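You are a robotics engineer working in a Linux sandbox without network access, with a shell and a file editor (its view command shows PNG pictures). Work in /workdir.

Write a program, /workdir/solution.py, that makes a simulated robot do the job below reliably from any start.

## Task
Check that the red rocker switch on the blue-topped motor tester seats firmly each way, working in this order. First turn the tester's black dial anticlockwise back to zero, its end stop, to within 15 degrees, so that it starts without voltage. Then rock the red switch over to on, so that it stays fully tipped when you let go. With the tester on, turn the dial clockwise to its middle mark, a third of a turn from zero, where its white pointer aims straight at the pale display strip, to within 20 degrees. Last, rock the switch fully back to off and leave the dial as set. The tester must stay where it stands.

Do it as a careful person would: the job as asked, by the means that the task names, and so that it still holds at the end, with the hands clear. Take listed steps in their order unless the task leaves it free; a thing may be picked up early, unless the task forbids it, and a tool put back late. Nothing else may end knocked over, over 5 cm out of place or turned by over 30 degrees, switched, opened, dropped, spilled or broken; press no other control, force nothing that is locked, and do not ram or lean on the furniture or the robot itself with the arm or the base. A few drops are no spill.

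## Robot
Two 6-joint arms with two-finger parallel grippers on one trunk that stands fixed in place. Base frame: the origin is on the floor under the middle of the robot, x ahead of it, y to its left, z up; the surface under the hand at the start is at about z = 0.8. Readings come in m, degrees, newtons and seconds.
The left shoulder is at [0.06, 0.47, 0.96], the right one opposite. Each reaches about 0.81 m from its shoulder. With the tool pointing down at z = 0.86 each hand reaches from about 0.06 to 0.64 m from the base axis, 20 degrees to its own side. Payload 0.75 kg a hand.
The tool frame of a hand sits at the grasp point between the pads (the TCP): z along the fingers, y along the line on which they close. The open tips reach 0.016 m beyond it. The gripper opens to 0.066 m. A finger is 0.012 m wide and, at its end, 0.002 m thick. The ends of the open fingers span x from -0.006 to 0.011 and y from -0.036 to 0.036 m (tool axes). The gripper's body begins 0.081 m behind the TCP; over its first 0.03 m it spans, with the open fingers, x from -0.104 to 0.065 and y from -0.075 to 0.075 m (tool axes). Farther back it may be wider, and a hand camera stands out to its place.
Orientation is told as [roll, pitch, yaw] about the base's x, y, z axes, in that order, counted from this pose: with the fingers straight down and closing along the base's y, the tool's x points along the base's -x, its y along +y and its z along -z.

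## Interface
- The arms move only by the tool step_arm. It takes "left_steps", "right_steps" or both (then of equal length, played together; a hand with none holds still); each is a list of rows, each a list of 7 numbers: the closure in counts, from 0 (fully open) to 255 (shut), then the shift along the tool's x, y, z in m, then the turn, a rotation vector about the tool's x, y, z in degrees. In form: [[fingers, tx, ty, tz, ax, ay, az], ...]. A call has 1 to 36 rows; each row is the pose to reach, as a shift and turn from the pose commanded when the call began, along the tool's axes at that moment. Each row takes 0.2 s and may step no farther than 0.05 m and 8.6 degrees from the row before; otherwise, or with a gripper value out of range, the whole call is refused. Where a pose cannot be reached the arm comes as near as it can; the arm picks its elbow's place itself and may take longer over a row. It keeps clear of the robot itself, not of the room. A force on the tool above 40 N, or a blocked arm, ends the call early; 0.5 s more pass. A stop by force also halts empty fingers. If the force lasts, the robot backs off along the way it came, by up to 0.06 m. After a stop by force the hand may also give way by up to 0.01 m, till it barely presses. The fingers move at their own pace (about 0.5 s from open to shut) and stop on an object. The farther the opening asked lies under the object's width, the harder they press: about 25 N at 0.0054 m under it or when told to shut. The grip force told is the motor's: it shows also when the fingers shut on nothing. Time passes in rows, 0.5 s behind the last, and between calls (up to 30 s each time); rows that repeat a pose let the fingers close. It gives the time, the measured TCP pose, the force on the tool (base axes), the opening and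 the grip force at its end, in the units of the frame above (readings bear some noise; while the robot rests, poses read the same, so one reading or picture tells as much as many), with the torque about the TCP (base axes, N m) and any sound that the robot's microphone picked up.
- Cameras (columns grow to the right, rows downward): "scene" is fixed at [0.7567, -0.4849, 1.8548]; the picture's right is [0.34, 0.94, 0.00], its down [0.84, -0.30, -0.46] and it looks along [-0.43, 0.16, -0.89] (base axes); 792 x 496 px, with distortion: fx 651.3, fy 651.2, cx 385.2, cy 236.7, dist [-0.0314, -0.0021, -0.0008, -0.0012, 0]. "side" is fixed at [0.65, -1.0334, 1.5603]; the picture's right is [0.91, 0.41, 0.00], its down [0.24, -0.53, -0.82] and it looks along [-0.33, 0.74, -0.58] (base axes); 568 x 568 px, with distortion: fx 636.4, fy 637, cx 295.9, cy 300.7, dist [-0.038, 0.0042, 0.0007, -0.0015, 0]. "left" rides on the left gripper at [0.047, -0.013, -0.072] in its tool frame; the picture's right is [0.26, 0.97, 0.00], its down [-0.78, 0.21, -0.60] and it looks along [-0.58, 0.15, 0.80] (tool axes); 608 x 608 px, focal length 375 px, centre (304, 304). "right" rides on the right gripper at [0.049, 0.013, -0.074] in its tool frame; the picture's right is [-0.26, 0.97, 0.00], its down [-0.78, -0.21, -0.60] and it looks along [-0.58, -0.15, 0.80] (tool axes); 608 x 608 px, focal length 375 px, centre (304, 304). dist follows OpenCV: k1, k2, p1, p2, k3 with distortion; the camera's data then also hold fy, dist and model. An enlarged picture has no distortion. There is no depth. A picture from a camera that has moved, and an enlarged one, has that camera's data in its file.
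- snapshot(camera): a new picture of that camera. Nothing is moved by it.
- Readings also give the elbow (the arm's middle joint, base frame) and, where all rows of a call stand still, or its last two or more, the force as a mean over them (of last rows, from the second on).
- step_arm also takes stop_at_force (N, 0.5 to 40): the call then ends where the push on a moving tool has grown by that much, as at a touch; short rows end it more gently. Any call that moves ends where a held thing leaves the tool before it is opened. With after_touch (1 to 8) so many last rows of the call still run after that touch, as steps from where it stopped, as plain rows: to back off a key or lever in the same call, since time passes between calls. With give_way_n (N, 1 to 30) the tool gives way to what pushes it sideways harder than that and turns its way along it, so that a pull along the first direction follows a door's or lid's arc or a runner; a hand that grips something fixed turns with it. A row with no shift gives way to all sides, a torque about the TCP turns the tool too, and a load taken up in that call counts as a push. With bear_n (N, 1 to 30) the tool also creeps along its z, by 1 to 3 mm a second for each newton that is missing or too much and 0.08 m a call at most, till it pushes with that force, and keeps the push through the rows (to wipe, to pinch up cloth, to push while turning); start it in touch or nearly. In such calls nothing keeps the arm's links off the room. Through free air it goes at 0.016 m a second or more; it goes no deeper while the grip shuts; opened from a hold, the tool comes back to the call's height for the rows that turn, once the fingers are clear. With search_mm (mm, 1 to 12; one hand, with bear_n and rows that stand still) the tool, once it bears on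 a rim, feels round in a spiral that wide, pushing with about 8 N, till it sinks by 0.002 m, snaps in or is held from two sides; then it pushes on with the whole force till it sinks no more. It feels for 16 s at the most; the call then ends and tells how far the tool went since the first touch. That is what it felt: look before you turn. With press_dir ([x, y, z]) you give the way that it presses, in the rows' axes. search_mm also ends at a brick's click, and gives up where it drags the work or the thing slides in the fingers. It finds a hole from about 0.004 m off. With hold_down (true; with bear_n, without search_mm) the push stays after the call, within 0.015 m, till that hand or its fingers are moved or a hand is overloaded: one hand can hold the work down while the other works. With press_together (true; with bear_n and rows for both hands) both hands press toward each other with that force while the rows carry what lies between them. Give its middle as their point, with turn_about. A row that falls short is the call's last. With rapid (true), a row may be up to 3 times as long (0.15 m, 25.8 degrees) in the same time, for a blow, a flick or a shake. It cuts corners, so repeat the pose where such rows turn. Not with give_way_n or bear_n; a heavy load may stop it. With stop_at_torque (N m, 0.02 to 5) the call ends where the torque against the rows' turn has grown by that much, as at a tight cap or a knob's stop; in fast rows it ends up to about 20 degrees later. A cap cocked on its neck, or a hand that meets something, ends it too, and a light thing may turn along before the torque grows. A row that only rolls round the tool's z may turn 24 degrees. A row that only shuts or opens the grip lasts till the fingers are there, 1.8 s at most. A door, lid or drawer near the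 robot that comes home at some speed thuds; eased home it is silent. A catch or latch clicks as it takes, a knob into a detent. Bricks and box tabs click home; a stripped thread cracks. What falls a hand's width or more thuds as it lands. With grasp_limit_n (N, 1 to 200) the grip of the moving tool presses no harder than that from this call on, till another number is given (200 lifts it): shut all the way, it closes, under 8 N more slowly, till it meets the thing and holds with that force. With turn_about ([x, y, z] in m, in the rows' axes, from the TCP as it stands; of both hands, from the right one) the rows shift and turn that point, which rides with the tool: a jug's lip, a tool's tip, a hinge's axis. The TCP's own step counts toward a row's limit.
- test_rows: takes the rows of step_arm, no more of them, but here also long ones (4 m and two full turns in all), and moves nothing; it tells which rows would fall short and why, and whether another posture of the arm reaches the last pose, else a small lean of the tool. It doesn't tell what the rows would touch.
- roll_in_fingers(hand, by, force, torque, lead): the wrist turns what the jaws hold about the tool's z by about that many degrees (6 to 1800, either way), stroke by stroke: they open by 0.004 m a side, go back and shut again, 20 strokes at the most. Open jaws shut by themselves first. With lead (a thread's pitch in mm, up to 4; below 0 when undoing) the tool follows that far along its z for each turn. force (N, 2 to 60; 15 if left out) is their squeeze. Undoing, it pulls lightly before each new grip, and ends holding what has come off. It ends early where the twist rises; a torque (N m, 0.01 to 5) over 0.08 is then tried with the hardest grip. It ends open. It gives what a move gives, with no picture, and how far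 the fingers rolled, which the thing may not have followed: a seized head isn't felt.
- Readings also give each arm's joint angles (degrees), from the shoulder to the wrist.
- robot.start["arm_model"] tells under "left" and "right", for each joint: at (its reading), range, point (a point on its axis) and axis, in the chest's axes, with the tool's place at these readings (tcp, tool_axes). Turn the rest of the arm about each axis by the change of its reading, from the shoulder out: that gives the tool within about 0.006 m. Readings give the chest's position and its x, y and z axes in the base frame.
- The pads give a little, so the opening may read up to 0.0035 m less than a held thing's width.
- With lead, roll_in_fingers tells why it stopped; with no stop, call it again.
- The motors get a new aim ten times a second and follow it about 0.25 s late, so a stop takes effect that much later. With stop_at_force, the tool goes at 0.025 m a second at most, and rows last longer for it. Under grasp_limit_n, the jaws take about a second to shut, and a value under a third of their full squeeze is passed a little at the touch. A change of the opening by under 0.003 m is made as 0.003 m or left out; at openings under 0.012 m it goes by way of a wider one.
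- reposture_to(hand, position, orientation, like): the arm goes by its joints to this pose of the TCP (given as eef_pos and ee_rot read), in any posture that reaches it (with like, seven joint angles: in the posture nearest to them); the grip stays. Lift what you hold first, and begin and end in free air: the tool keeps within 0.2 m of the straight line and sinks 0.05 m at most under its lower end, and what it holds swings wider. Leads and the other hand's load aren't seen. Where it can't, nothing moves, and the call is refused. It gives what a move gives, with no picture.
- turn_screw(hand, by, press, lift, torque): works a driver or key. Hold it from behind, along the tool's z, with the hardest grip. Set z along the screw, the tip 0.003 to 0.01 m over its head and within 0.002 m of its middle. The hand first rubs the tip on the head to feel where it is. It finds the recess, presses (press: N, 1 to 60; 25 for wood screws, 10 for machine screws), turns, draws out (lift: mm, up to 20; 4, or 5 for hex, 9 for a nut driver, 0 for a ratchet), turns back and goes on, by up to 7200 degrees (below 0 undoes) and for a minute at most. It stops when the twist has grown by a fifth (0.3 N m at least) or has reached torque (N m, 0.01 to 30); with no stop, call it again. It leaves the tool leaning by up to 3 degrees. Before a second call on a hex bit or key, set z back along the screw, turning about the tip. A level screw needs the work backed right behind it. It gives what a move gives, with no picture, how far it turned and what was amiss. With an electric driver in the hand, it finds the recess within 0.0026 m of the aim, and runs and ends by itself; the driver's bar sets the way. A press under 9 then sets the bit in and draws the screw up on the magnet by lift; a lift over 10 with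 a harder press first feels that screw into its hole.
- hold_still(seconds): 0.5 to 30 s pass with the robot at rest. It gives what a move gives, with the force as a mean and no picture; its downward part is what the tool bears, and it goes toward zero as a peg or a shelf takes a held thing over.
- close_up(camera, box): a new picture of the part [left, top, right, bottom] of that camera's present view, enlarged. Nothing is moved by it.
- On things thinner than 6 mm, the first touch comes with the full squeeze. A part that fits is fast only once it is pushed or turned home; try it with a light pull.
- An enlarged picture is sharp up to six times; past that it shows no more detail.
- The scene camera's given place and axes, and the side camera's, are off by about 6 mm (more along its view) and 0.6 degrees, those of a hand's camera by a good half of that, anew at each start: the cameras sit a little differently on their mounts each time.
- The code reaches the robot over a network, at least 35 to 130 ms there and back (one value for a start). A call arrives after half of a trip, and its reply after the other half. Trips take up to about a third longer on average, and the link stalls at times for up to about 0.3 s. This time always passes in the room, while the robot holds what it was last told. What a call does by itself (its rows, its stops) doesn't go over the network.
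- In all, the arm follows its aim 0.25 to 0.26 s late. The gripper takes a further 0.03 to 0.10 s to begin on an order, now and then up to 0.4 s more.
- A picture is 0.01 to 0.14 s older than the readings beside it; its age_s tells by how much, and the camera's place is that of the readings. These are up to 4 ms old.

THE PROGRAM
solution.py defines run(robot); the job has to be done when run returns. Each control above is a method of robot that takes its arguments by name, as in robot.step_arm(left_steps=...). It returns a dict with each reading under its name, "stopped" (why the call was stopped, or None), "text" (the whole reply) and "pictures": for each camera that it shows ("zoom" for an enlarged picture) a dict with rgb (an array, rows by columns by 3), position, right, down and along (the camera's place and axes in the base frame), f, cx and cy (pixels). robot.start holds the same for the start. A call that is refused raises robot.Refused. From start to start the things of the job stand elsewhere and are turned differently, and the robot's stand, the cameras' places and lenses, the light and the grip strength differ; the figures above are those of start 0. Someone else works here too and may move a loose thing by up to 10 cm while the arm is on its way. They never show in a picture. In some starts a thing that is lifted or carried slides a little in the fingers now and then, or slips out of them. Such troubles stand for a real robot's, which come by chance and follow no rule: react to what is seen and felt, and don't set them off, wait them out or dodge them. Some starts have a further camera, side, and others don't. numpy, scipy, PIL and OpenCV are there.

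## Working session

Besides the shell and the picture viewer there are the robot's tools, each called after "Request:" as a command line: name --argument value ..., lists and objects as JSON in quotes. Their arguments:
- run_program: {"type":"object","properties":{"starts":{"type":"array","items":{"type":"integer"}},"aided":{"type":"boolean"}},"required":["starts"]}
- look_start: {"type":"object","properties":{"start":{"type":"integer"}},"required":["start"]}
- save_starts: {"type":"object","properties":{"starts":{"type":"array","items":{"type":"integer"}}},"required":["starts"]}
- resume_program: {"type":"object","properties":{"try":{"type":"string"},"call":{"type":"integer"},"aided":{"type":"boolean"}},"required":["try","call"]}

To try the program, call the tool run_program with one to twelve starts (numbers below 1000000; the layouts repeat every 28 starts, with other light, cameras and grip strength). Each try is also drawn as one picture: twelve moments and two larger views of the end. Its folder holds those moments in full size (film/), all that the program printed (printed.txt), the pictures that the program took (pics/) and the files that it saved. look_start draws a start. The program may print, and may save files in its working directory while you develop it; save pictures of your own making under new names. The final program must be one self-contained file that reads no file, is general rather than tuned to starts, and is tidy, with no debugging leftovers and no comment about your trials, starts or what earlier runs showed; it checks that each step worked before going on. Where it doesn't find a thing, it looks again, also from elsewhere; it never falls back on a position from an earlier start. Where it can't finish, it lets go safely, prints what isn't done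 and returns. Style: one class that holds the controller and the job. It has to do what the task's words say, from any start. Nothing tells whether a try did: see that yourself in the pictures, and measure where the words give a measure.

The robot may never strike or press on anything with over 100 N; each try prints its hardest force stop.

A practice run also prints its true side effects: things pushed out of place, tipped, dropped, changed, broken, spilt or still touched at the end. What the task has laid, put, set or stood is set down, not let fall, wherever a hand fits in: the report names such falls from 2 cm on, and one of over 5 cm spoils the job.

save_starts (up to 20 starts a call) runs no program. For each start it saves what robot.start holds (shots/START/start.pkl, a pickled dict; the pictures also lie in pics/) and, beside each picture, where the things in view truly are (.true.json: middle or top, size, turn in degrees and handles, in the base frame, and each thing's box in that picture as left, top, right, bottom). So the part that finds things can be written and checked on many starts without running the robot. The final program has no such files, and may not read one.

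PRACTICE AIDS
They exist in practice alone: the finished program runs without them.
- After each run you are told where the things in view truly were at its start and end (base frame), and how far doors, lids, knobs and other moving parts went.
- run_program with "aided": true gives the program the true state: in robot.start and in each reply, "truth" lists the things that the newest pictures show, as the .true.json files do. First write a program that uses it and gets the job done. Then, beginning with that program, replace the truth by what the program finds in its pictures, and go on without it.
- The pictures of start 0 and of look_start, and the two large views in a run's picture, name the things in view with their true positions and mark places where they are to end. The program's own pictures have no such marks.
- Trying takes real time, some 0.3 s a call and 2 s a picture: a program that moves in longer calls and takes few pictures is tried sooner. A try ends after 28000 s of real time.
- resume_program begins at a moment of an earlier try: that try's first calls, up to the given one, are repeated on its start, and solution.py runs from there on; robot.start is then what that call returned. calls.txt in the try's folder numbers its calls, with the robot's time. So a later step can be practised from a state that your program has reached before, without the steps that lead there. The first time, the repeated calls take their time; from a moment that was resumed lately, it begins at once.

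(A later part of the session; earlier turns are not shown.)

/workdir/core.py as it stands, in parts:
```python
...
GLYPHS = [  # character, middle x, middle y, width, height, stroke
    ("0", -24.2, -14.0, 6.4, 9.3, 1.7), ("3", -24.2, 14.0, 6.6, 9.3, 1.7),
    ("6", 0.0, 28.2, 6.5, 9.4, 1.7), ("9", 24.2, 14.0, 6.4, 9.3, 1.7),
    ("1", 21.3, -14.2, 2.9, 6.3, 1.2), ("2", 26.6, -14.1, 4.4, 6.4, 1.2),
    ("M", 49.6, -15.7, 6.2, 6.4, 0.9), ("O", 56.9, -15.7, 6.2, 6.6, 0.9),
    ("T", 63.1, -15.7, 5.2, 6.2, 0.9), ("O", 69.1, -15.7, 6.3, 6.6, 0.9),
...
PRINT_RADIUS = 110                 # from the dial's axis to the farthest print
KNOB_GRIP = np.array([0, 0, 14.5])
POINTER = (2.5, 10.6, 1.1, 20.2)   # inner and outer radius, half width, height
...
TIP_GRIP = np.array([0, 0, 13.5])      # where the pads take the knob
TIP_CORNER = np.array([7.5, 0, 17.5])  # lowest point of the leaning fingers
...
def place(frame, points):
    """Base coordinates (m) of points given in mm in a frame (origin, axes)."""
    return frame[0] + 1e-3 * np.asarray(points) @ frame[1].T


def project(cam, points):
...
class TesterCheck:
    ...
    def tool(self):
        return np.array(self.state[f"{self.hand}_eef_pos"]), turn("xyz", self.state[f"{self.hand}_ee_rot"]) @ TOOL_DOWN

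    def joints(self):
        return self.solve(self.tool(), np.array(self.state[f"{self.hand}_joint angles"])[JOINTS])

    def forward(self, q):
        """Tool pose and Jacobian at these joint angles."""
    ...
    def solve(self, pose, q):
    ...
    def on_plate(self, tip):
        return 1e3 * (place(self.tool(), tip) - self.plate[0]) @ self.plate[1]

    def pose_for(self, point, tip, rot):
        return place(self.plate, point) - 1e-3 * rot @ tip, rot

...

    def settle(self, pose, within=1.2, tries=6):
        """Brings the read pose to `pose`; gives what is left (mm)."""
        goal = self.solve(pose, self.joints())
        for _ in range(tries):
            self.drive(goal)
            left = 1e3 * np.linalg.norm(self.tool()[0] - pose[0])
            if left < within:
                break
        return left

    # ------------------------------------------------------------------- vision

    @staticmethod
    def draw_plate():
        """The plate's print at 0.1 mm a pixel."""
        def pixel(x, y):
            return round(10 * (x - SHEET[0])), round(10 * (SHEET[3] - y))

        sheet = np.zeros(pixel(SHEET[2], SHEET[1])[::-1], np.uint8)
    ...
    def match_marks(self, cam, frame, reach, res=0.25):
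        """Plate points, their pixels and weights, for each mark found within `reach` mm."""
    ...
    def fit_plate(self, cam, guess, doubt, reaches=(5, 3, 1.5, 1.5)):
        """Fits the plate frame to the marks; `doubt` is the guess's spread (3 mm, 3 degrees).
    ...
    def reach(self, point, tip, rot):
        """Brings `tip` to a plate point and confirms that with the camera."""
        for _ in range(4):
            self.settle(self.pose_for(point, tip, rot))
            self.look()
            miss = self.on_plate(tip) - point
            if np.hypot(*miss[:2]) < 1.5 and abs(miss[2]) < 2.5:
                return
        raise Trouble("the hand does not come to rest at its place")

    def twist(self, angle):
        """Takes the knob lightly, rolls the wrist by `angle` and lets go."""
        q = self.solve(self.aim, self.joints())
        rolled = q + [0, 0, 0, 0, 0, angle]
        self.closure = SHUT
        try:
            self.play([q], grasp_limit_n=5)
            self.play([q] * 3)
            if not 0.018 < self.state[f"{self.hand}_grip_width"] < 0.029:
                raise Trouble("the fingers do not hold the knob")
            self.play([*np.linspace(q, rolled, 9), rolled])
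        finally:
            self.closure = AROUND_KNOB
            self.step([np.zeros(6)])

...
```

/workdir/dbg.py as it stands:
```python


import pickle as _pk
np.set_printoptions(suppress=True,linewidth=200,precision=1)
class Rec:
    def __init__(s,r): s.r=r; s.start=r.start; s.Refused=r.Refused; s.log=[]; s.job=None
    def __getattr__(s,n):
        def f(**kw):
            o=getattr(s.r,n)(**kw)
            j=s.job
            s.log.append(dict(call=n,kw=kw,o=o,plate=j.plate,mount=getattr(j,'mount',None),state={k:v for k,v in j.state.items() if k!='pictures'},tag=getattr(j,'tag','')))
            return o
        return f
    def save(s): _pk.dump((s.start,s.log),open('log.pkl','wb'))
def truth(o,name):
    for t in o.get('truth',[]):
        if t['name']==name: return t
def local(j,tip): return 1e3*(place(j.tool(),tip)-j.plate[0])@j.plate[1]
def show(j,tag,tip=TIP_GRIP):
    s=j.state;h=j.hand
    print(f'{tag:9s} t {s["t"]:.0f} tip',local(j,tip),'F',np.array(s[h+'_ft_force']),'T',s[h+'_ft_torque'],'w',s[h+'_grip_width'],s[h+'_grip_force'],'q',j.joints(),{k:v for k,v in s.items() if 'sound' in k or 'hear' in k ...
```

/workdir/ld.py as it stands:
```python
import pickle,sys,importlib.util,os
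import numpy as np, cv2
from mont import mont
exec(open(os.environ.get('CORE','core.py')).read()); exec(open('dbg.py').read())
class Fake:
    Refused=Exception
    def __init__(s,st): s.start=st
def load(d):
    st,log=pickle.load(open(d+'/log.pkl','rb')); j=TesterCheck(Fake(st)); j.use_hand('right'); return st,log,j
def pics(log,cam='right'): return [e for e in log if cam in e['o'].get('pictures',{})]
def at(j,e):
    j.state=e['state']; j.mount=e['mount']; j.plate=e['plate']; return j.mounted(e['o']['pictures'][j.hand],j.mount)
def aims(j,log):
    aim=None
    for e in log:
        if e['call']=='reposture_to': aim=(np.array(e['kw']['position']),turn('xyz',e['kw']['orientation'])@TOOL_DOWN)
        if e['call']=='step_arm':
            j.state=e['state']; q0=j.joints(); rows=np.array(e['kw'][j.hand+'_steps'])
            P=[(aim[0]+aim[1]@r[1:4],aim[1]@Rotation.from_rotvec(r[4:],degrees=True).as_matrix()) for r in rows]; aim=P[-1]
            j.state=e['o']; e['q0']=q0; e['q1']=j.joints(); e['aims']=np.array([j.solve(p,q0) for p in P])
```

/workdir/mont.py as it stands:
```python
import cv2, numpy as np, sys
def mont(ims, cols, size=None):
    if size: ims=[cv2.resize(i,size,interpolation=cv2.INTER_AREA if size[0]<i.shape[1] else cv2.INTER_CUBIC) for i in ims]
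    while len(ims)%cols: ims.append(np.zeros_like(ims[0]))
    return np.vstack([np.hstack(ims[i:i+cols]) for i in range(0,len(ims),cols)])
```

View /workdir/runs/011_start2/film.png

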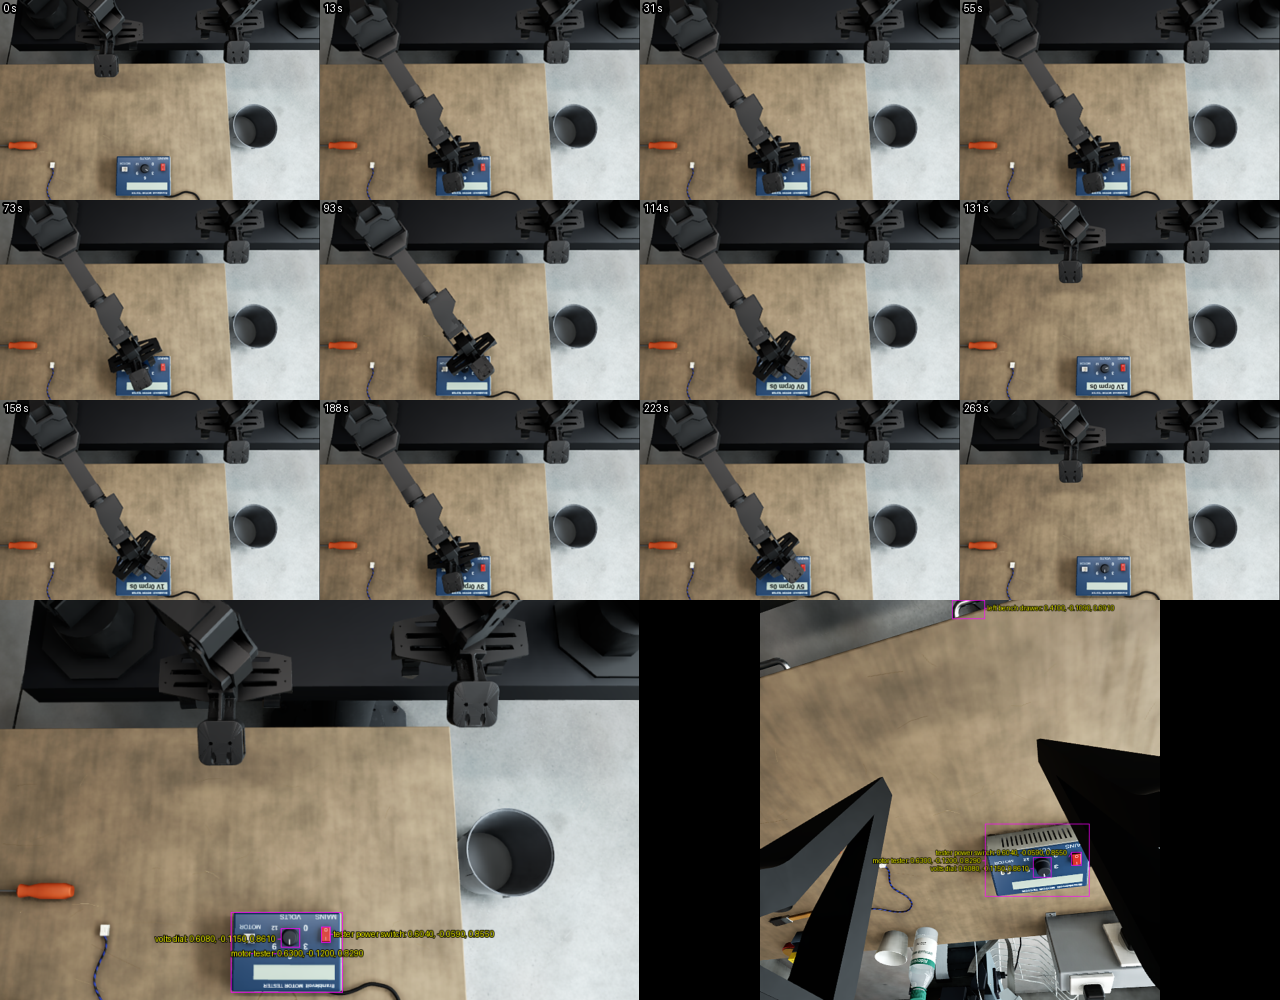

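```bash
cd /workdir; cat > an5.py <<'E'
from ld import *
import glob
ims=[]
for d in ['runs/011_start2','runs/011_start7']:
    st,log,j=load(d)
    for i,e in enumerate(log):
        if e['kw'].get('grasp_limit_n'):
            j.plate=e['plate']; out=[]
            for o in (e['state'],log[i+1]['o'],log[i+2]['o']):
                j.state=o; p,R=j.tool(); knob=1e3*(place(j.plate,[0,0,14.5])-p)@R
                out.append((round(knob[1],1),round(np.degrees(np.arcsin(R[2,1]))),o['right_grip_width']))
            print(d,i,out)
            k=i-1
            if len(ims)<12 and 'pictures' in log[k]['o'] and i in (22,39,83,107,126,140,20,46,90):
                cam=at(j,log[k]); j.plate=e['plate']
                im=cv2.resize(np.uint8(255*(cam['rgb'][...,::-1]/255.)**.5),None,fx=3,fy=3,interpolation=cv2.INTER_CUBIC)
                c=np.linspace(0,6.28,24)
                for r,z,col in((11.2,20,(0,255,0)),(14,0,(0,0,255)),(14,5,(255,0,255))):
                    for p in (project(cam,place(j.plate,np.c_[r*np.cos(c),r*np.sin(c),0*c+z]))+.5)*3: cv2.circle(im,tuple(p.astype(int)),1,col,-1)
                ims.append(cv2.getRectSubPix(im,(500,500),tuple((project(cam,place(j.plate,[0,0,12]))+.5)*3)))
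cv2.imwrite('view/a.png',mont(ims[:9],3))
st,log,j=load('runs/011_start2')
for i,e in enumerate(log[:24]):
    if e['call']=='step_arm':
        j.plate=e['plate']; j.state=e['o']; print(i,j.on_plate(TIP_GRIP),j.joints())
E
python3 an5.py
```

```text
runs/011_start2 22 [(np.float64(-0.1), 10, 0.036), (np.float64(1.2), 10, 0.0248), (np.float64(0.3), 4, 0.0225)]
runs/011_start2 39 [(np.float64(-0.2), 10, 0.0364), (np.float64(1.6), 10, 0.0232), (np.float64(-1.1), -11, 0.0231)]
runs/011_start2 51 [(np.float64(-1.0), 4, 0.036), (np.float64(1.3), 4, 0.0223), (np.float64(-0.0), -5, 0.0223)]
runs/011_start2 83 [(np.float64(1.3), -10, 0.036), (np.float64(-0.1), -10, 0.0253), (np.float64(2.0), -3, 0.0222)]
runs/011_start2 107 [(np.float64(0.0), -11, 0.036), (np.float64(-0.1), -11, 0.0253), (np.float64(1.3), -6, 0.0226)]
runs/011_start2 126 [(np.float64(0.8), -11, 0.0376), (np.float64(1.6), -11, 0.0228), (np.float64(2.6), 9, 0.0228)]
runs/011_start2 140 [(np.float64(-0.2), -11, 0.0358), (np.float64(0.5), -11, 0.0244), (np.float64(2.8), 9, 0.0236)]
runs/011_start2 153 [(np.float64(0.0), -6, 0.0364), (np.float64(1.2), -6, 0.0226), (np.float64(2.3), 5, 0.0225)]
runs/011_start7 20 [(np.float64(0.8), 11, 0.036), (np.float64(1.1), 11, 0.0256), (np.float64(-0.4), 2, 0.0224)]
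runs/011_start7 39 [(np.float64(0.1), 11, 0.036), (np.float64(1.1), 11, 0.0232), (np.float64(-1.0), -8, 0.0232)]
runs/011_start7 46 [(np.float64(0.2), 11, 0.036), (np.float64(1.2), 11, 0.0232), (np.float64(-0.9), -8, 0.0232)]
runs/011_start7 56 [(np.float64(-0.0), 5, 0.036), (np.float64(1.0), 5, 0.0224), (np.float64(-0.1), -2, 0.0224)]
runs/011_start7 83 [(np.float64(1.1), -8, 0.0358), (np.float64(-0.0), -8, 0.0232), (np.float64(1.5), 12, 0.0232)]
runs/011_start7 90 [(np.float64(0.5), -8, 0.0362), (np.float64(0.1), -8, 0.0232), (np.float64(1.9), 12, 0.0236)]
runs/011_start7 100 [(np.float64(0.3), -8, 0.0364), (np.float64(0.1), -8, 0.0232), (np.float64(1.9), 12, 0.0234)]
runs/011_start7 110 [(np.float64(1.1), -8, 0.0364), (np.float64(0.2), -8, 0.0232), (np.float64(1.9), 12, 0.0236)]
runs/011_start7 117 [(np.float64(0.1), -2, 0.0356), (np.float64(0.6), -2, 0.0224), (np.float64(1.4), 6, 0.0224)]
4 [ 10.8 -15.1  50.9] [33.2 41.2 59.  -0.9 52.1  0.3]
6 [-0.9 -0.3 13.1] [33.4 47.8 54.2 -0.8 50.1 22.7]
7 [ 0.3  0.5 14.3] [33.4 47.8 53.9 -1.2 50.5 23.2]
9 [ 0.2 -1.3 10.5] [33.5 48.  54.3 -0.9 50.3 22.9]
10 [-0.4 -1.1 15.2] [33.5 47.5 54.4 -0.8 50.3 23. ]
11 [ 0.2 -1.5 12.1] [33.5 47.9 54.1 -0.7 50.6 22.9]
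12 [-0.9  2.  19. ] [33.4 47.9 53.  -1.  51.1 23. ]
13 [ 0.5 -1.6 11.7] [33.5 47.9 54.1 -0.8 50.8 23. ]
14 [-0.7  3.  20.6] [33.3 47.8 52.9 -0.9 51.  22.7]
16 [ 2.3 -1.7 10.9] [33.4 47.7 54.6 -1.1 50.4 22.9]
17 [ 1.3 -0.7 12.5] [33.4 48.  53.7 -0.9 51.  22.9]
18 [ 1.2 -1.  11.1] [33.4 47.9 54.4 -1.  50.3 23.2]
19 [ 1.3 -1.6 10.9] [33.4 47.9 54.3 -0.9 50.5 23.2]
20 [-0.2  0.1 14. ] [33.4 47.9 54.  -0.9 50.3 22.8]
22 [ 1.   0.9 14. ] [33.3 47.8 54.1 -0.8 50.3 22.5]
23 [ 1.   0.6 14.3] [33.3 47.8 54.  -0.7 50.4 22.5]
```

View /workdir/view/a.png

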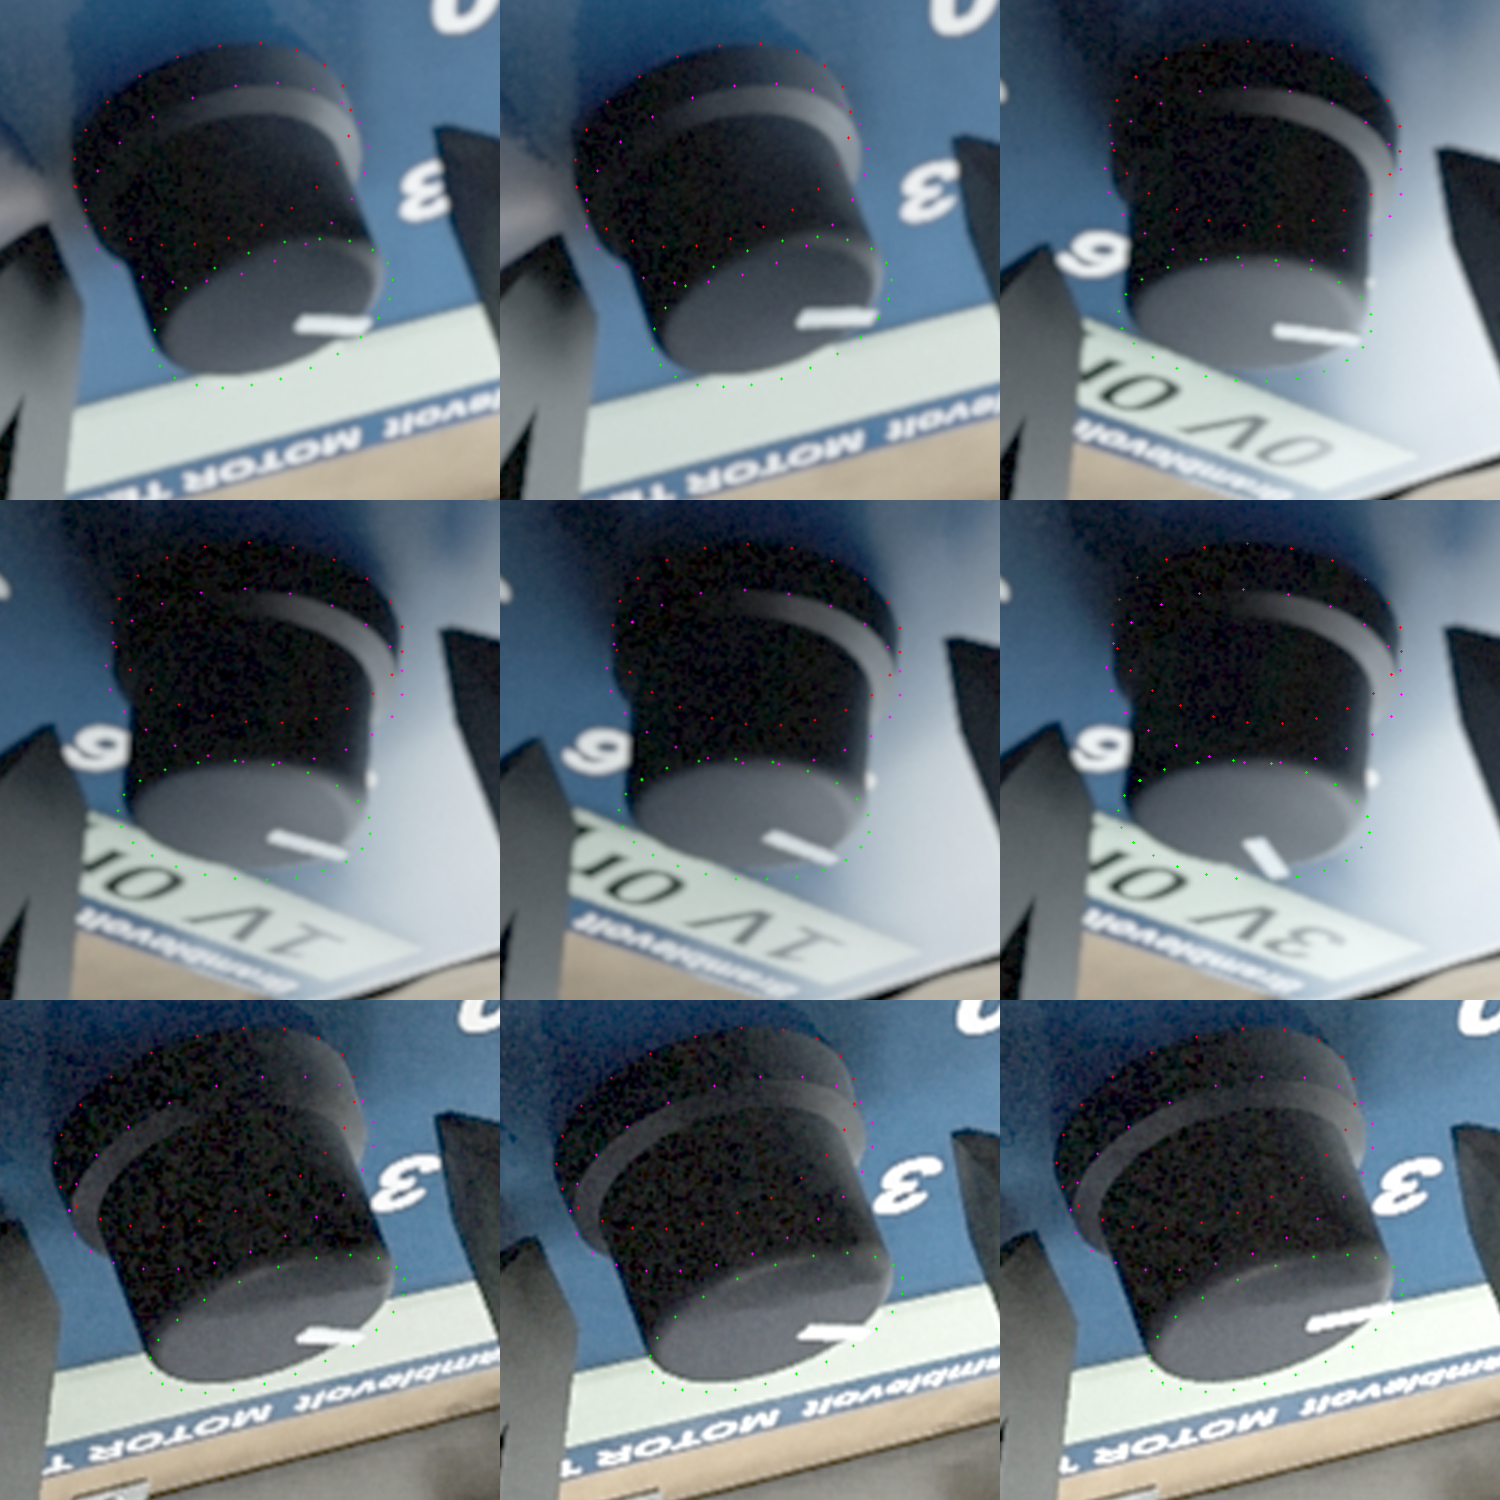

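```bash
cd /workdir; python3 - <<'E'
s=open('core.py').read()
s=s.replace('KNOB_GRIP = np.array([0, 0, 14.5])','KNOB_GRIP = np.array([0, 0, 17.5])')
a=s.index('    def settle('); b=s.index('    # ------------------------------------------------------------------- vision')
s=s[:a]+'''    def settle(self, pose, within, tries):
        """Brings the read pose to within so many mm of `pose`, twice that in height."""
        for _ in range(tries):
            q = self.joints()
            goal = self.solve(pose, q)
            if abs(goal[2] - q[2]) < 1:  # the elbow is too sticky for small moves, so the others make up for it
                jac = self.forward(q)[1] * [[1], [1], [1], [0.03], [0.03], [0.03]]
                goal = q + np.linalg.lstsq(jac * [1, 1, 0, 1, 1, 1], jac @ (goal - q), rcond=1e-6)[0]
            self.drive(goal)
            if np.linalg.norm((self.tool()[0] - pose[0]) * [1e3, 1e3, 500]) < within:
                return

'''+s[b:]
s=s.replace("self.settle(self.pose_for(point, tip, rot))\n","self.settle(self.pose_for(point, tip, rot), within=1.2, tries=6)\n")
open('core.py','w').write(s)
s=open('dev.py').read()
s=s.replace('''    def twist(''','''    def settle(s,pose,within,tries):
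        s.errs=[]; s.goal=pose
        try: super().settle(pose,within,tries)
        finally:
            if within<2: print('    settle',' '.join(s.errs))
    def drive(s,*a,**k):
        super().drive(*a,**k); e=1e3*(s.tool()[0]-s.goal[0]); s.errs.append(f'{np.hypot(*e[:2]):.1f}/{e[2]:+.1f}')
    def twist(''')
open('dev.py','w').write(s)
E
cat core.py dbg.py dev.py > solution.py
```

```text
(no output)
```

Request:
run_program --starts '[2,7,0,16]' --aided true

```text
start 2: the program ran to its end; ended at 117 s after 80 calls; force stops 0; side effects: none; picture: runs/012_start2/film.png
truly, at the start (base frame, m): volts dial middle [0.609, -0.115, 0.861], turned to 60.0 degrees (shut 0.0, open 240.0); tester power switch middle [0.604, -0.059, 0.855], turned to -12.0 degrees (shut -12.0, open 12.0); left bench drawer middle [0.41, -0.109, 0.691], slid to 0.0 (shut 0.0, open 0.33); motor tester middle [0.63, -0.12, 0.829], turned -90.0 degrees
truly, at the end (base frame, m): volts dial middle [0.608, -0.115, 0.861], turned to 114.3 degrees (shut 0.0, open 240.0); tester power switch middle [0.604, -0.059, 0.855], turned to -12.0 degrees (shut -12.0, open 12.0); left bench drawer middle [0.41, -0.109, 0.691], slid to 0.0 (shut 0.0, open 0.33); motor tester middle [0.63, -0.12, 0.829], turned -90.0 degrees
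truly, parts that move: volts dial turns from 0 (shut) to 240 (open) degrees: 60 at the start, -0 to 114.3 on the way, 114.3 at the end; tester power switch turns from -12 (shut) to 12 (open) degrees: -12 at the start, -12 to 12 on the way, -12 at the end; left bench drawer slides from 0 (shut) to 330 (open) mm: 0 at the start, 0 to 0 on the way, 0 at the end
t 7 dial 60 marks 22 [true dial 60.0 sw -12.0 at [0.609, -0.115, 0.852] yaw -90.0]
    settle 1.6/-1.6 1.0/-0.5
  reach [ 0.   0.  -0.3] calls 3 marks 17 lean 28
  twist -45 w [0.0226, 0.0226, 0.0225, 0.0355]
t 19 dial 22 marks 15 [true dial 21.7 sw -12.0 at [0.608, -0.115, 0.852] yaw -90.0]
    settle 0.9/+0.3
  reach [-0.6  0.3  0.5] calls 2 marks 16 lean 28
  twist -29 w [0.0221, 0.0221, 0.0223, 0.0363]
t 31 dial 0 marks 16 [true dial -0.0 sw -12.0 at [0.608, -0.115, 0.852] yaw -90.0]
t 34 dial 0 marks 23 [true dial -0.0 sw -12.0 at [0.608, -0.115, 0.852] yaw -90.0]
t 37 rocker -14 marks 9 [true dial -0.0 sw -12.0 at [0.608, -0.115, 0.852] yaw -90.0]
    settle 0.8/-0.6
  reach [ 1.  -0.1 -0.3] calls 2 marks 8 lean 39
  press [-56.    3.8   8.3]
      [-55.7   4.3   8.6] [-22. -18.   2.] 
      [-55.7   4.7   8.1] [-7. -6.  5.] 
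      [-55.8   5.3   6.3] [-12.  -8.   5.] click
      [-56.2   6.4   6.2] [5. 4. 7.] 
      [-55.3   5.9  16.6] [20. 15. -1.] 
t 48 rocker 11 marks 9 [true dial 0.0 sw 12.0 at [0.608, -0.115, 0.852] yaw -90.0]
t 50 dial 1 marks 23 [true dial 0.0 sw 12.0 at [0.608, -0.115, 0.852] yaw -90.0]
    settle 0.4/+0.5
    settle 1.1/+0.3
  reach [1.1 0.5 0.1] calls 4 marks 15 lean 28
  twist 45 w [0.0226, 0.0226, 0.0225, 0.0355]
t 63 dial 39 marks 16 [true dial 38.6 sw 12.0 at [0.608, -0.115, 0.852] yaw -90.0]
    settle 0.4/-2.8 0.2/-2.0
  reach [ 0.9  0.9 -1.9] calls 3 marks 14 lean 28
  twist 45 w [0.0229, 0.0229, 0.0229, 0.036]
t 76 dial 78 marks 15 [true dial 77.3 sw 12.0 at [0.608, -0.115, 0.852] yaw -90.0]
    settle 1.5/+3.7 1.6/+3.7 1.0/+1.5 0.7/-1.2
  reach [ 0.3  1.2 -1.1] calls 5 marks 15 lean 28
  twist 45 w [0.0229, 0.0229, 0.0229, 0.036]
t 93 dial 116 marks 15 [true dial 114.3 sw 12.0 at [0.608, -0.115, 0.852] yaw -90.0]
t 96 dial 116 marks 23 [true dial 114.3 sw 12.0 at [0.608, -0.115, 0.852] yaw -90.0]
t 99 rocker 12 marks 12 [true dial 114.3 sw 12.0 at [0.608, -0.115, 0.852] yaw -90.0]
    settle 1.9/+4.8 0.8/+0.4
  reach [ 0.5 -0.4  0.5] calls 3 marks 10 lean 36
  press [-56.  -10.2   8.3]
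      [-56.1  -9.4  10.9] [4. 3. 6.] 
      [-56.   -9.4   8.6] [-8. -6.  2.] 
      [-55.5 -11.1   5.5] [13. 10. 11.] click
      [-55.6 -11.1   5.5] [13. 10. 11.] 
      [-55.4 -11.9  17.2] [18. 14.  1.] 
t 111 rocker -14 marks 13 [true dial 114.3 sw -12.0 at [0.608, -0.115, 0.852] yaw -90.0]
Done.
calls 80 t 116.6 maxF 28 mount [ 3.9  1.  -1.2  0.1]

start 7: the program ran to its end; ended at 144 s after 101 calls; force stops 0; side effects: none; picture: runs/012_start7/film.png
truly, at the start (base frame, m): volts dial middle [0.608, -0.065, 0.861], turned to 60.0 degrees (shut 0.0, open 240.0); tester power switch middle [0.604, -0.009, 0.855], turned to -12.0 degrees (shut -12.0, open 12.0); left bench drawer middle [0.41, -0.059, 0.691], slid to 0.0 (shut 0.0, open 0.33); motor tester middle [0.63, -0.07, 0.829], turned -90.0 degrees; motor lead plug middle [0.599, -0.375, 0.806], turned 90.0 degrees
truly, at the end (base frame, m): volts dial middle [0.609, -0.065, 0.861], turned to 116.2 degrees (shut 0.0, open 240.0); tester power switch middle [0.604, -0.009, 0.855], turned to -12.0 degrees (shut -12.0, open 12.0); left bench drawer middle [0.41, -0.059, 0.691], slid to 0.0 (shut 0.0, open 0.33); motor tester middle [0.63, -0.07, 0.829], turned -90.0 degrees; motor lead plug middle [0.599, -0.375, 0.806], turned 90.0 degrees
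truly, parts that move: volts dial turns from 0 (shut) to 240 (open) degrees: 60 at the start, -0 to 116.2 on the way, 116.2 at the end; tester power switch turns from -12 (shut) to 12 (open) degrees: -12 at the start, -12 to 12 on the way, -12 at the end; left bench drawer slides from 0 (shut) to 330 (open) mm: 0 at the start, 0 to 0 on the way, 0 at the end; motor pulley turns from 0 (shut) to 360 (open) degrees: -0 at the start, -0 to -0 on the way, -0 at the end
ttle 0.2/-3.5 0.6/-3.5 0.8/-0.1
  reach [-0.8  0.3 -0.1] calls 4 marks 17 lean 35
  twist -17 w [0.0224, 0.0224, 0.0222, 0.0362]
t 49 dial 1 marks 20 [true dial -0.0 sw -12.0 at [0.608, -0.065, 0.852] yaw -90.0]
t 52 dial 0 marks 22 [true dial -0.0 sw -12.0 at [0.608, -0.065, 0.852] yaw -90.0]
t 54 rocker -16 marks 9 [true dial -0.0 sw -12.0 at [0.608, -0.065, 0.852] yaw -90.0]
    settle 0.6/+0.2
  reach [-0.1  0.6  0.1] calls 2 marks 8 lean 49
  press [-56.    3.8   8.3]
      [-56.7   5.   10.2] [ 0. -1.  6.] 
      [-57.    5.6   9.7] [6. 4. 7.] 
      [-57.    5.8   9.6] [-4. -3.  7.] 
      [-56.7   6.1   6.8] [5. 4. 7.] click
      [-55.8   8.    6.2] [12.  9.  8.] 
      [-56.6   7.2  17. ] [ 4.  5. -2.] 
t 66 rocker 13 marks 9 [true dial 0.0 sw 12.0 at [0.608, -0.065, 0.852] yaw -90.0]
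t 68 dial 0 marks 21 [true dial 0.0 sw 12.0 at [0.608, -0.065, 0.852] yaw -90.0]
    settle 0.8/+0.4
  reach [0.4 0.8 0.6] calls 2 marks 17 lean 35
  twist 35 w [0.0228, 0.0228, 0.0228, 0.0358]
t 78 dial 28 marks 14 [true dial 28.2 sw 12.0 at [0.608, -0.065, 0.852] yaw -90.0]
    settle 0.3/-2.0
  reach [ 0.1  0.2 -2.2] calls 2 marks 16 lean 35
  twist 35 w [0.0232, 0.0232, 0.0234, 0.0364]
t 91 dial 56 marks 14 [true dial 55.4 sw 12.0 at [0.609, -0.065, 0.852] yaw -90.0]
    settle 0.3/-1.7
  reach [ 0.1  0.9 -2. ] calls 2 marks 15 lean 35
  twist 35 w [0.0232, 0.0232, 0.0232, 0.0362]
t 102 dial 84 marks 14 [true dial 83.8 sw 12.0 at [0.609, -0.065, 0.852] yaw -90.0]
    settle 0.6/-0.8
  reach [ 0.4  0.  -1.1] calls 2 marks 16 lean 35
  twist 35 w [0.0228, 0.0228, 0.0232, 0.0362]
t 114 dial 113 marks 14 [true dial 112.0 sw 12.0 at [0.609, -0.065, 0.852] yaw -90.0]
    settle 0.6/+0.6
  reach [0.5 0.5 0.2] calls 2 marks 19 lean 35
  twist 8 w [0.022, 0.022, 0.0218, 0.0358]
t 123 dial 116 marks 18 [true dial 116.2 sw 12.0 at [0.609, -0.065, 0.852] yaw -90.0]
t 126 dial 117 marks 22 [true dial 116.2 sw 12.0 at [0.609, -0.065, 0.852] yaw -90.0]
t 129 rocker 12 marks 9 [true dial 116.2 sw 12.0 at [0.609, -0.065, 0.852] yaw -90.0]
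    settle 0.2/+2.0
  reach [-0.4  0.3  2.1] calls 2 marks 10 lean 45
  press [-56.  -10.2   8.3]
      [-58.5  -9.8  14. ] [3. 4. 6.] 
      [-58.1  -9.8  11.1] [3. 5. 6.] 
      [-57.2 -10.8   6.6] [4. 2. 6.] click
      [-57.3 -10.7   6.5] [14. 12.  8.] 
      [-57.7 -11.3  16.9] [ 5.  4. -2.] 
t 139 rocker -16 marks 10 [true dial 116.2 sw -12.0 at [0.609, -0.065, 0.852] yaw -90.0]
Done.
calls 101 t 144.1 maxF 23 mount [-0.1  1.2  4.7  0.4]

start 0: the program ran to its end; ended at 171 s after 124 calls; force stops 0; side effects: none; picture: runs/012_start0/film.png
truly, at the start (base frame, m): volts dial middle [0.608, -0.115, 0.861], turned to 60.0 degrees (shut 0.0, open 240.0); tester power switch middle [0.604, -0.059, 0.855], turned to -12.0 degrees (shut -12.0, open 12.0); blue rag middle [0.372, -0.852, 0.803], its own corners [[0.261, -0.736, 0.803], [0.273, -0.972, 0.803], [0.474, -0.965, 0.803], [0.463, -0.729, 0.803]], 100% lying open; foam swab middle [0.545, -0.842, 0.806], turned -87.0 degrees; star screwdriver middle [0.535, -0.566, 0.813], turned 0.0 degrees; cover screw middle [0.625, -0.718, 0.807], turned -135.0 degrees; felt oiler middle [0.528, -1.005, 0.807], turned -87.0 degrees; steel parts dish middle [0.635, -0.715, 0.813], turned -90.0 degrees; left bench drawer middle [0.41, -0.109, 0.691], slid to 0.0 (shut 0.0, open 0.33); right bench drawer middle [0.409, -0.951, 0.691], slid to 0.0 (shut 0.0, open 0.33); cover screw middle [0.645, -0.734, 0.807], turned 100.0 degrees; cover screw middle [0.644, -0.693, 0.807], turned -130.0 degrees
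truly, at the end (base frame, m): volts dial middle [0.608, -0.115, 0.861], turned to 114.7 degrees (shut 0.0, open 240.0); tester power switch middle [0.604, -0.059, 0.855], turned to -12.0 degrees (shut -12.0, open 12.0); blue rag middle [0.372, -0.852, 0.803], its own corners [[0.261, -0.736, 0.803], [0.273, -0.972, 0.803], [0.474, -0.965, 0.803], [0.463, -0.729, 0.803]], 100% lying open; foam swab middle [0.545, -0.842, 0.806], turned -87.0 degrees; star screwdriver middle [0.535, -0.566, 0.813], turned 0.0 degrees; cover screw middle [0.625, -0.718, 0.807], turned -135.0 degrees; felt oiler middle [0.528, -1.005, 0.807], turned -87.0 degrees; steel parts dish middle [0.635, -0.715, 0.813], turned -90.0 degrees; right bench drawer middle [0.409, -0.951, 0.691], slid to 0.0 (shut 0.0, open 0.33); cover screw middle [0.645, -0.734, 0.807], turned 100.0 degrees; cover screw middle [0.644, -0.693, 0.807], turned -130.0 degrees; left bench drawer middle [0.41, -0.109, 0.691], slid to 0.0 (shut 0.0, open 0.33)
truly, parts that move: volts dial turns from 0 (shut) to 240 (open) degrees: 60 at the start, -0 to 114.7 on the way, 114.7 at the end; tester power switch turns from -12 (shut) to 12 (open) degrees: -12 at the start, -12 to 12 on the way, -12 at the end; left bench drawer slides from 0 (shut) to 330 (open) mm: 0 at the start, 0 to 0 on the way, 0 at the end; right bench drawer slides from 0 (shut) to 330 (open) mm: 0 at the start, 0 to 0 on the way, 0 at the end; motor pulley turns from 0 (shut) to 360 (open) degrees: -0 at the start, -0 to -0 on the way, -0 at the end
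[true dial -0.0 sw -12.0 at [0.608, -0.115, 0.852] yaw -90.0]
t 44 rocker -13 marks 9 [true dial -0.0 sw -12.0 at [0.608, -0.115, 0.852] yaw -90.0]
    settle 1.0/+2.8 1.5/-2.2 0.5/-0.9
    settle 1.5/+1.3 0.3/+0.8
  reach [0.3 0.  0.8] calls 7 marks 5 lean 38
Trouble: the hand camera has lost the tester's print
t 67 rocker -15 marks 7 [true dial -0.0 sw -12.0 at [0.608, -0.115, 0.852] yaw -90.0]
    settle 1.5/-0.7 0.6/-0.3
    settle 0.7/+1.1
  reach [-0.5  0.4  1.1] calls 5 marks 5 lean 38
Trouble: the hand camera has lost the tester's print
t 89 rocker -14 marks 7 [true dial -0.0 sw -12.0 at [0.608, -0.115, 0.852] yaw -90.0]
    settle 1.5/-1.5 0.4/-0.3
  reach [-0.6 -1.2 -0.8] calls 3 marks 6 lean 39
  press [-56.    3.8   8.3]
      [-55.6   2.1   7.6] [-15. -10.   4.] 
      [-55.6   4.    6. ] [-10.  -7.   6.] 
      [-55.6   5.    4.7] [1. 0. 7.] click
      [-56.3   5.8   4.7] [8. 4. 7.] 
      [-56.3   5.9  17.9] [13. 10.  2.] 
t 101 rocker 11 marks 8 [true dial 0.0 sw 12.0 at [0.608, -0.115, 0.852] yaw -90.0]
t 103 dial -2 marks 21 [true dial 0.0 sw 12.0 at [0.608, -0.115, 0.852] yaw -90.0]
    settle 1.7/+1.1 0.8/-0.8
    settle 0.4/-0.0
  reach [0.4 0.2 0.2] calls 5 marks 13 lean 27
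  twist 43 w [0.0226, 0.0226, 0.0222, 0.0363]
t 116 dial 41 marks 14 [true dial 41.9 sw 12.0 at [0.608, -0.115, 0.852] yaw -90.0]
    settle 1.6/-3.4 0.6/-0.7
    settle 1.2/-0.9 0.8/-1.0
  reach [ 0.2 -0.8 -1.1] calls 6 marks 13 lean 27
  twist 43 w [0.0229, 0.0229, 0.0226, 0.0355]
t 132 dial 79 marks 12 [true dial 78.5 sw 12.0 at [0.608, -0.115, 0.852] yaw -90.0]
    settle 0.3/+0.2
    settle 0.6/+0.6
  reach [0.3 0.8 0.4] calls 4 marks 13 lean 27
  twist 43 w [0.0226, 0.0226, 0.0226, 0.0363]
t 145 dial 116 marks 12 [true dial 114.7 sw 12.0 at [0.608, -0.115, 0.852] yaw -90.0]
t 148 dial 116 marks 22 [true dial 114.7 sw 12.0 at [0.608, -0.115, 0.852] yaw -90.0]
t 151 rocker 13 marks 9 [true dial 114.7 sw 12.0 at [0.608, -0.115, 0.852] yaw -90.0]
    settle 1.3/-0.2 0.8/+0.1
    settle 0.6/-0.3
  reach [-0.4 -0.5 -0.5] calls 5 marks 8 lean 36
  press [-56.  -10.2   8.3]
      [-56.5  -9.8  13.2] [-10.  -8.   2.] 
      [-56.1 -10.2  11.5] [-2. -1.  5.] 
      [-55.4 -10.3   7.6] [8. 5. 5.] 
      [-55.7 -12.    4. ] [13.  9.  9.] click
      [-55.6 -11.9   4. ] [14. 10.  9.] 
      [-55.2 -11.9  17.6] [-6. -3. -3.] 
t 166 rocker -13 marks 9 [true dial 114.7 sw -12.0 at [0.608, -0.115, 0.852] yaw -90.0]
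Done.
calls 124 t 171.3 maxF 24 mount [-4.3 -3.3  4.5 -0.4]

start 16: the program ran to its end; ended at 141 s after 101 calls; force stops 0; side effects: none; picture: runs/012_start16/film.png
truly, at the start (base frame, m): volts dial middle [0.559, -0.065, 0.861], turned to 60.0 degrees (shut 0.0, open 240.0); tester power switch middle [0.554, -0.009, 0.855], turned to -12.0 degrees (shut -12.0, open 12.0); motor tester middle [0.58, -0.07, 0.829], turned -90.0 degrees; motor lead plug middle [0.549, -0.375, 0.806], turned 90.0 degrees
truly, at the end (base frame, m): volts dial middle [0.558, -0.065, 0.861], turned to 114.1 degrees (shut 0.0, open 240.0); tester power switch middle [0.554, -0.009, 0.855], turned to -12.0 degrees (shut -12.0, open 12.0); motor tester middle [0.58, -0.07, 0.829], turned -90.0 degrees; motor lead plug middle [0.549, -0.375, 0.806], turned 90.0 degrees
truly, parts that move: volts dial turns from 0 (shut) to 240 (open) degrees: 60 at the start, -0 to 114.1 on the way, 114.1 at the end; tester power switch turns from -12 (shut) to 12 (open) degrees: -12 at the start, -12 to 12 on the way, -12 at the end; motor pulley turns from 0 (shut) to 360 (open) degrees: -0 at the start, -0 to -0 on the way, -0 at the end
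    settle 1.1/-2.2 1.1/-2.2 0.7/-0.8
  reach [-0.  -0.9 -1.2] calls 4 marks 14 lean 24
  twist -26 w [0.0222, 0.0222, 0.0222, 0.0363]
t 32 dial 0 marks 15 [true dial -0.0 sw -12.0 at [0.558, -0.065, 0.852] yaw -90.0]
t 34 dial -1 marks 24 [true dial -0.0 sw -12.0 at [0.558, -0.065, 0.852] yaw -90.0]
t 37 rocker -13 marks 9 [true dial -0.0 sw -12.0 at [0.558, -0.065, 0.852] yaw -90.0]
    settle 0.7/-1.6
    settle 1.4/+0.7 0.9/-0.0
  reach [ 0.2 -1.1 -0.1] calls 5 marks 7 lean 35
  press [-56.    3.8   8.3]
      [-57.3   3.    9.3] [-18. -17.   0.] 
      [-57.7   3.3   9.3] [-8. -6.  4.] 
      [-58.4   4.2   9.4] [1. 4. 6.] 
      [-57.5   5.1   6.5] [-1. -1.  5.] click
      [-56.4   7.2   6.3] [7. 6. 7.] 
      [-57.6   6.7  19.8] [ 1.  1. -2.] 
t 51 rocker 12 marks 9 [true dial 0.0 sw 12.0 at [0.558, -0.065, 0.852] yaw -90.0]
t 53 dial -1 marks 22 [true dial 0.0 sw 12.0 at [0.558, -0.065, 0.852] yaw -90.0]
    settle 1.5/+5.9 1.1/+0.6
    settle 1.0/-2.0 1.0/-0.4
  reach [ 0.5  1.2 -0.7] calls 6 marks 12 lean 25
  twist 47 w [0.0226, 0.0226, 0.0226, 0.0359]
t 70 dial 41 marks 14 [true dial 39.9 sw 12.0 at [0.558, -0.065, 0.852] yaw -90.0]
    settle 0.9/+2.4 0.9/+2.8 0.4/+1.7
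    settle 1.1/+0.4
  reach [-0.7  0.9  0.4] calls 6 marks 12 lean 25
  twist 47 w [0.0226, 0.0226, 0.0226, 0.0359]
t 88 dial 77 marks 14 [true dial 76.6 sw 12.0 at [0.558, -0.065, 0.852] yaw -90.0]
    settle 1.1/+0.7
    settle 0.7/-0.7
  reach [-0.6 -0.2 -0.7] calls 4 marks 12 lean 25
  twist 47 w [0.0234, 0.0234, 0.0226, 0.0359]
t 102 dial 115 marks 14 [true dial 112.6 sw 12.0 at [0.558, -0.065, 0.852] yaw -90.0]
    settle 0.2/+1.7
  reach [0.7 0.2 1.9] calls 2 marks 15 lean 25
  twist 6 w [0.0215, 0.0215, 0.0215, 0.0355]
t 113 dial 116 marks 15 [true dial 114.1 sw 12.0 at [0.558, -0.065, 0.852] yaw -90.0]
t 116 dial 116 marks 22 [true dial 114.1 sw 12.0 at [0.558, -0.065, 0.852] yaw -90.0]
t 118 rocker 12 marks 11 [true dial 114.1 sw 12.0 at [0.558, -0.065, 0.852] yaw -90.0]
    settle 1.8/-0.2 1.3/+1.5 1.4/-4.2 0.7/+0.7
    settle 1.8/-0.1 0.2/-0.3
  reach [-0.5  0.2 -0.4] calls 8 marks 8 lean 33
  press [-56.  -10.2   8.3]
      [-56.4 -10.5  12. ] [-6. -5.  3.] 
      [-56.4 -10.4  10.4] [3. 3. 6.] 
      [-56.1 -12.4   5.5] [6. 7. 7.] click
      [-56.2 -12.3   5.4] [12. 11. 10.] 
      [-56.1 -13.3  18.3] [ 7.  7. -0.] 
t 136 rocker -13 marks 10 [true dial 114.1 sw -12.0 at [0.558, -0.065, 0.852] yaw -90.0]
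Done.
calls 101 t 140.8 maxF 25 mount [-1.   4.2  1.7 -0.1]
```

```bash
cd /workdir; cat > v2.py <<'E'
from ld import *
ims=[]
for d in sys.argv[1:]:
    st,log,j=load(d)
    for e in pics(log):
        if e['plate'] is None or e['state']['right_grip_width']>.005: continue
        cam=at(j,e); fr,n=j.fit_plate(cam,j.plate,(3,3,3,.7,.7,.7))
        P,px,q=j.match_marks(cam,fr,1.5)
        im=cam['rgb'][...,::-1].copy()
        for p in px: cv2.circle(im,tuple(p.astype(int)),5,(0,255,0),1)
        for g in GLYPHS: cv2.circle(im,tuple(project(cam,place(fr,[g[1],g[2],0])).clip(-999,999).astype(int)),2,(0,0,255),-1)
        cv2.putText(im,f'{n} {j.on_plate(TIP_CORNER).round()}',(10,380),0,.7,(0,255,255),2)
        ims.append(im[:400])
cv2.imwrite('view/a.png',mont(ims[:12],3))
E
python3 v2.py runs/012_start0
```

```text
(no output)
```

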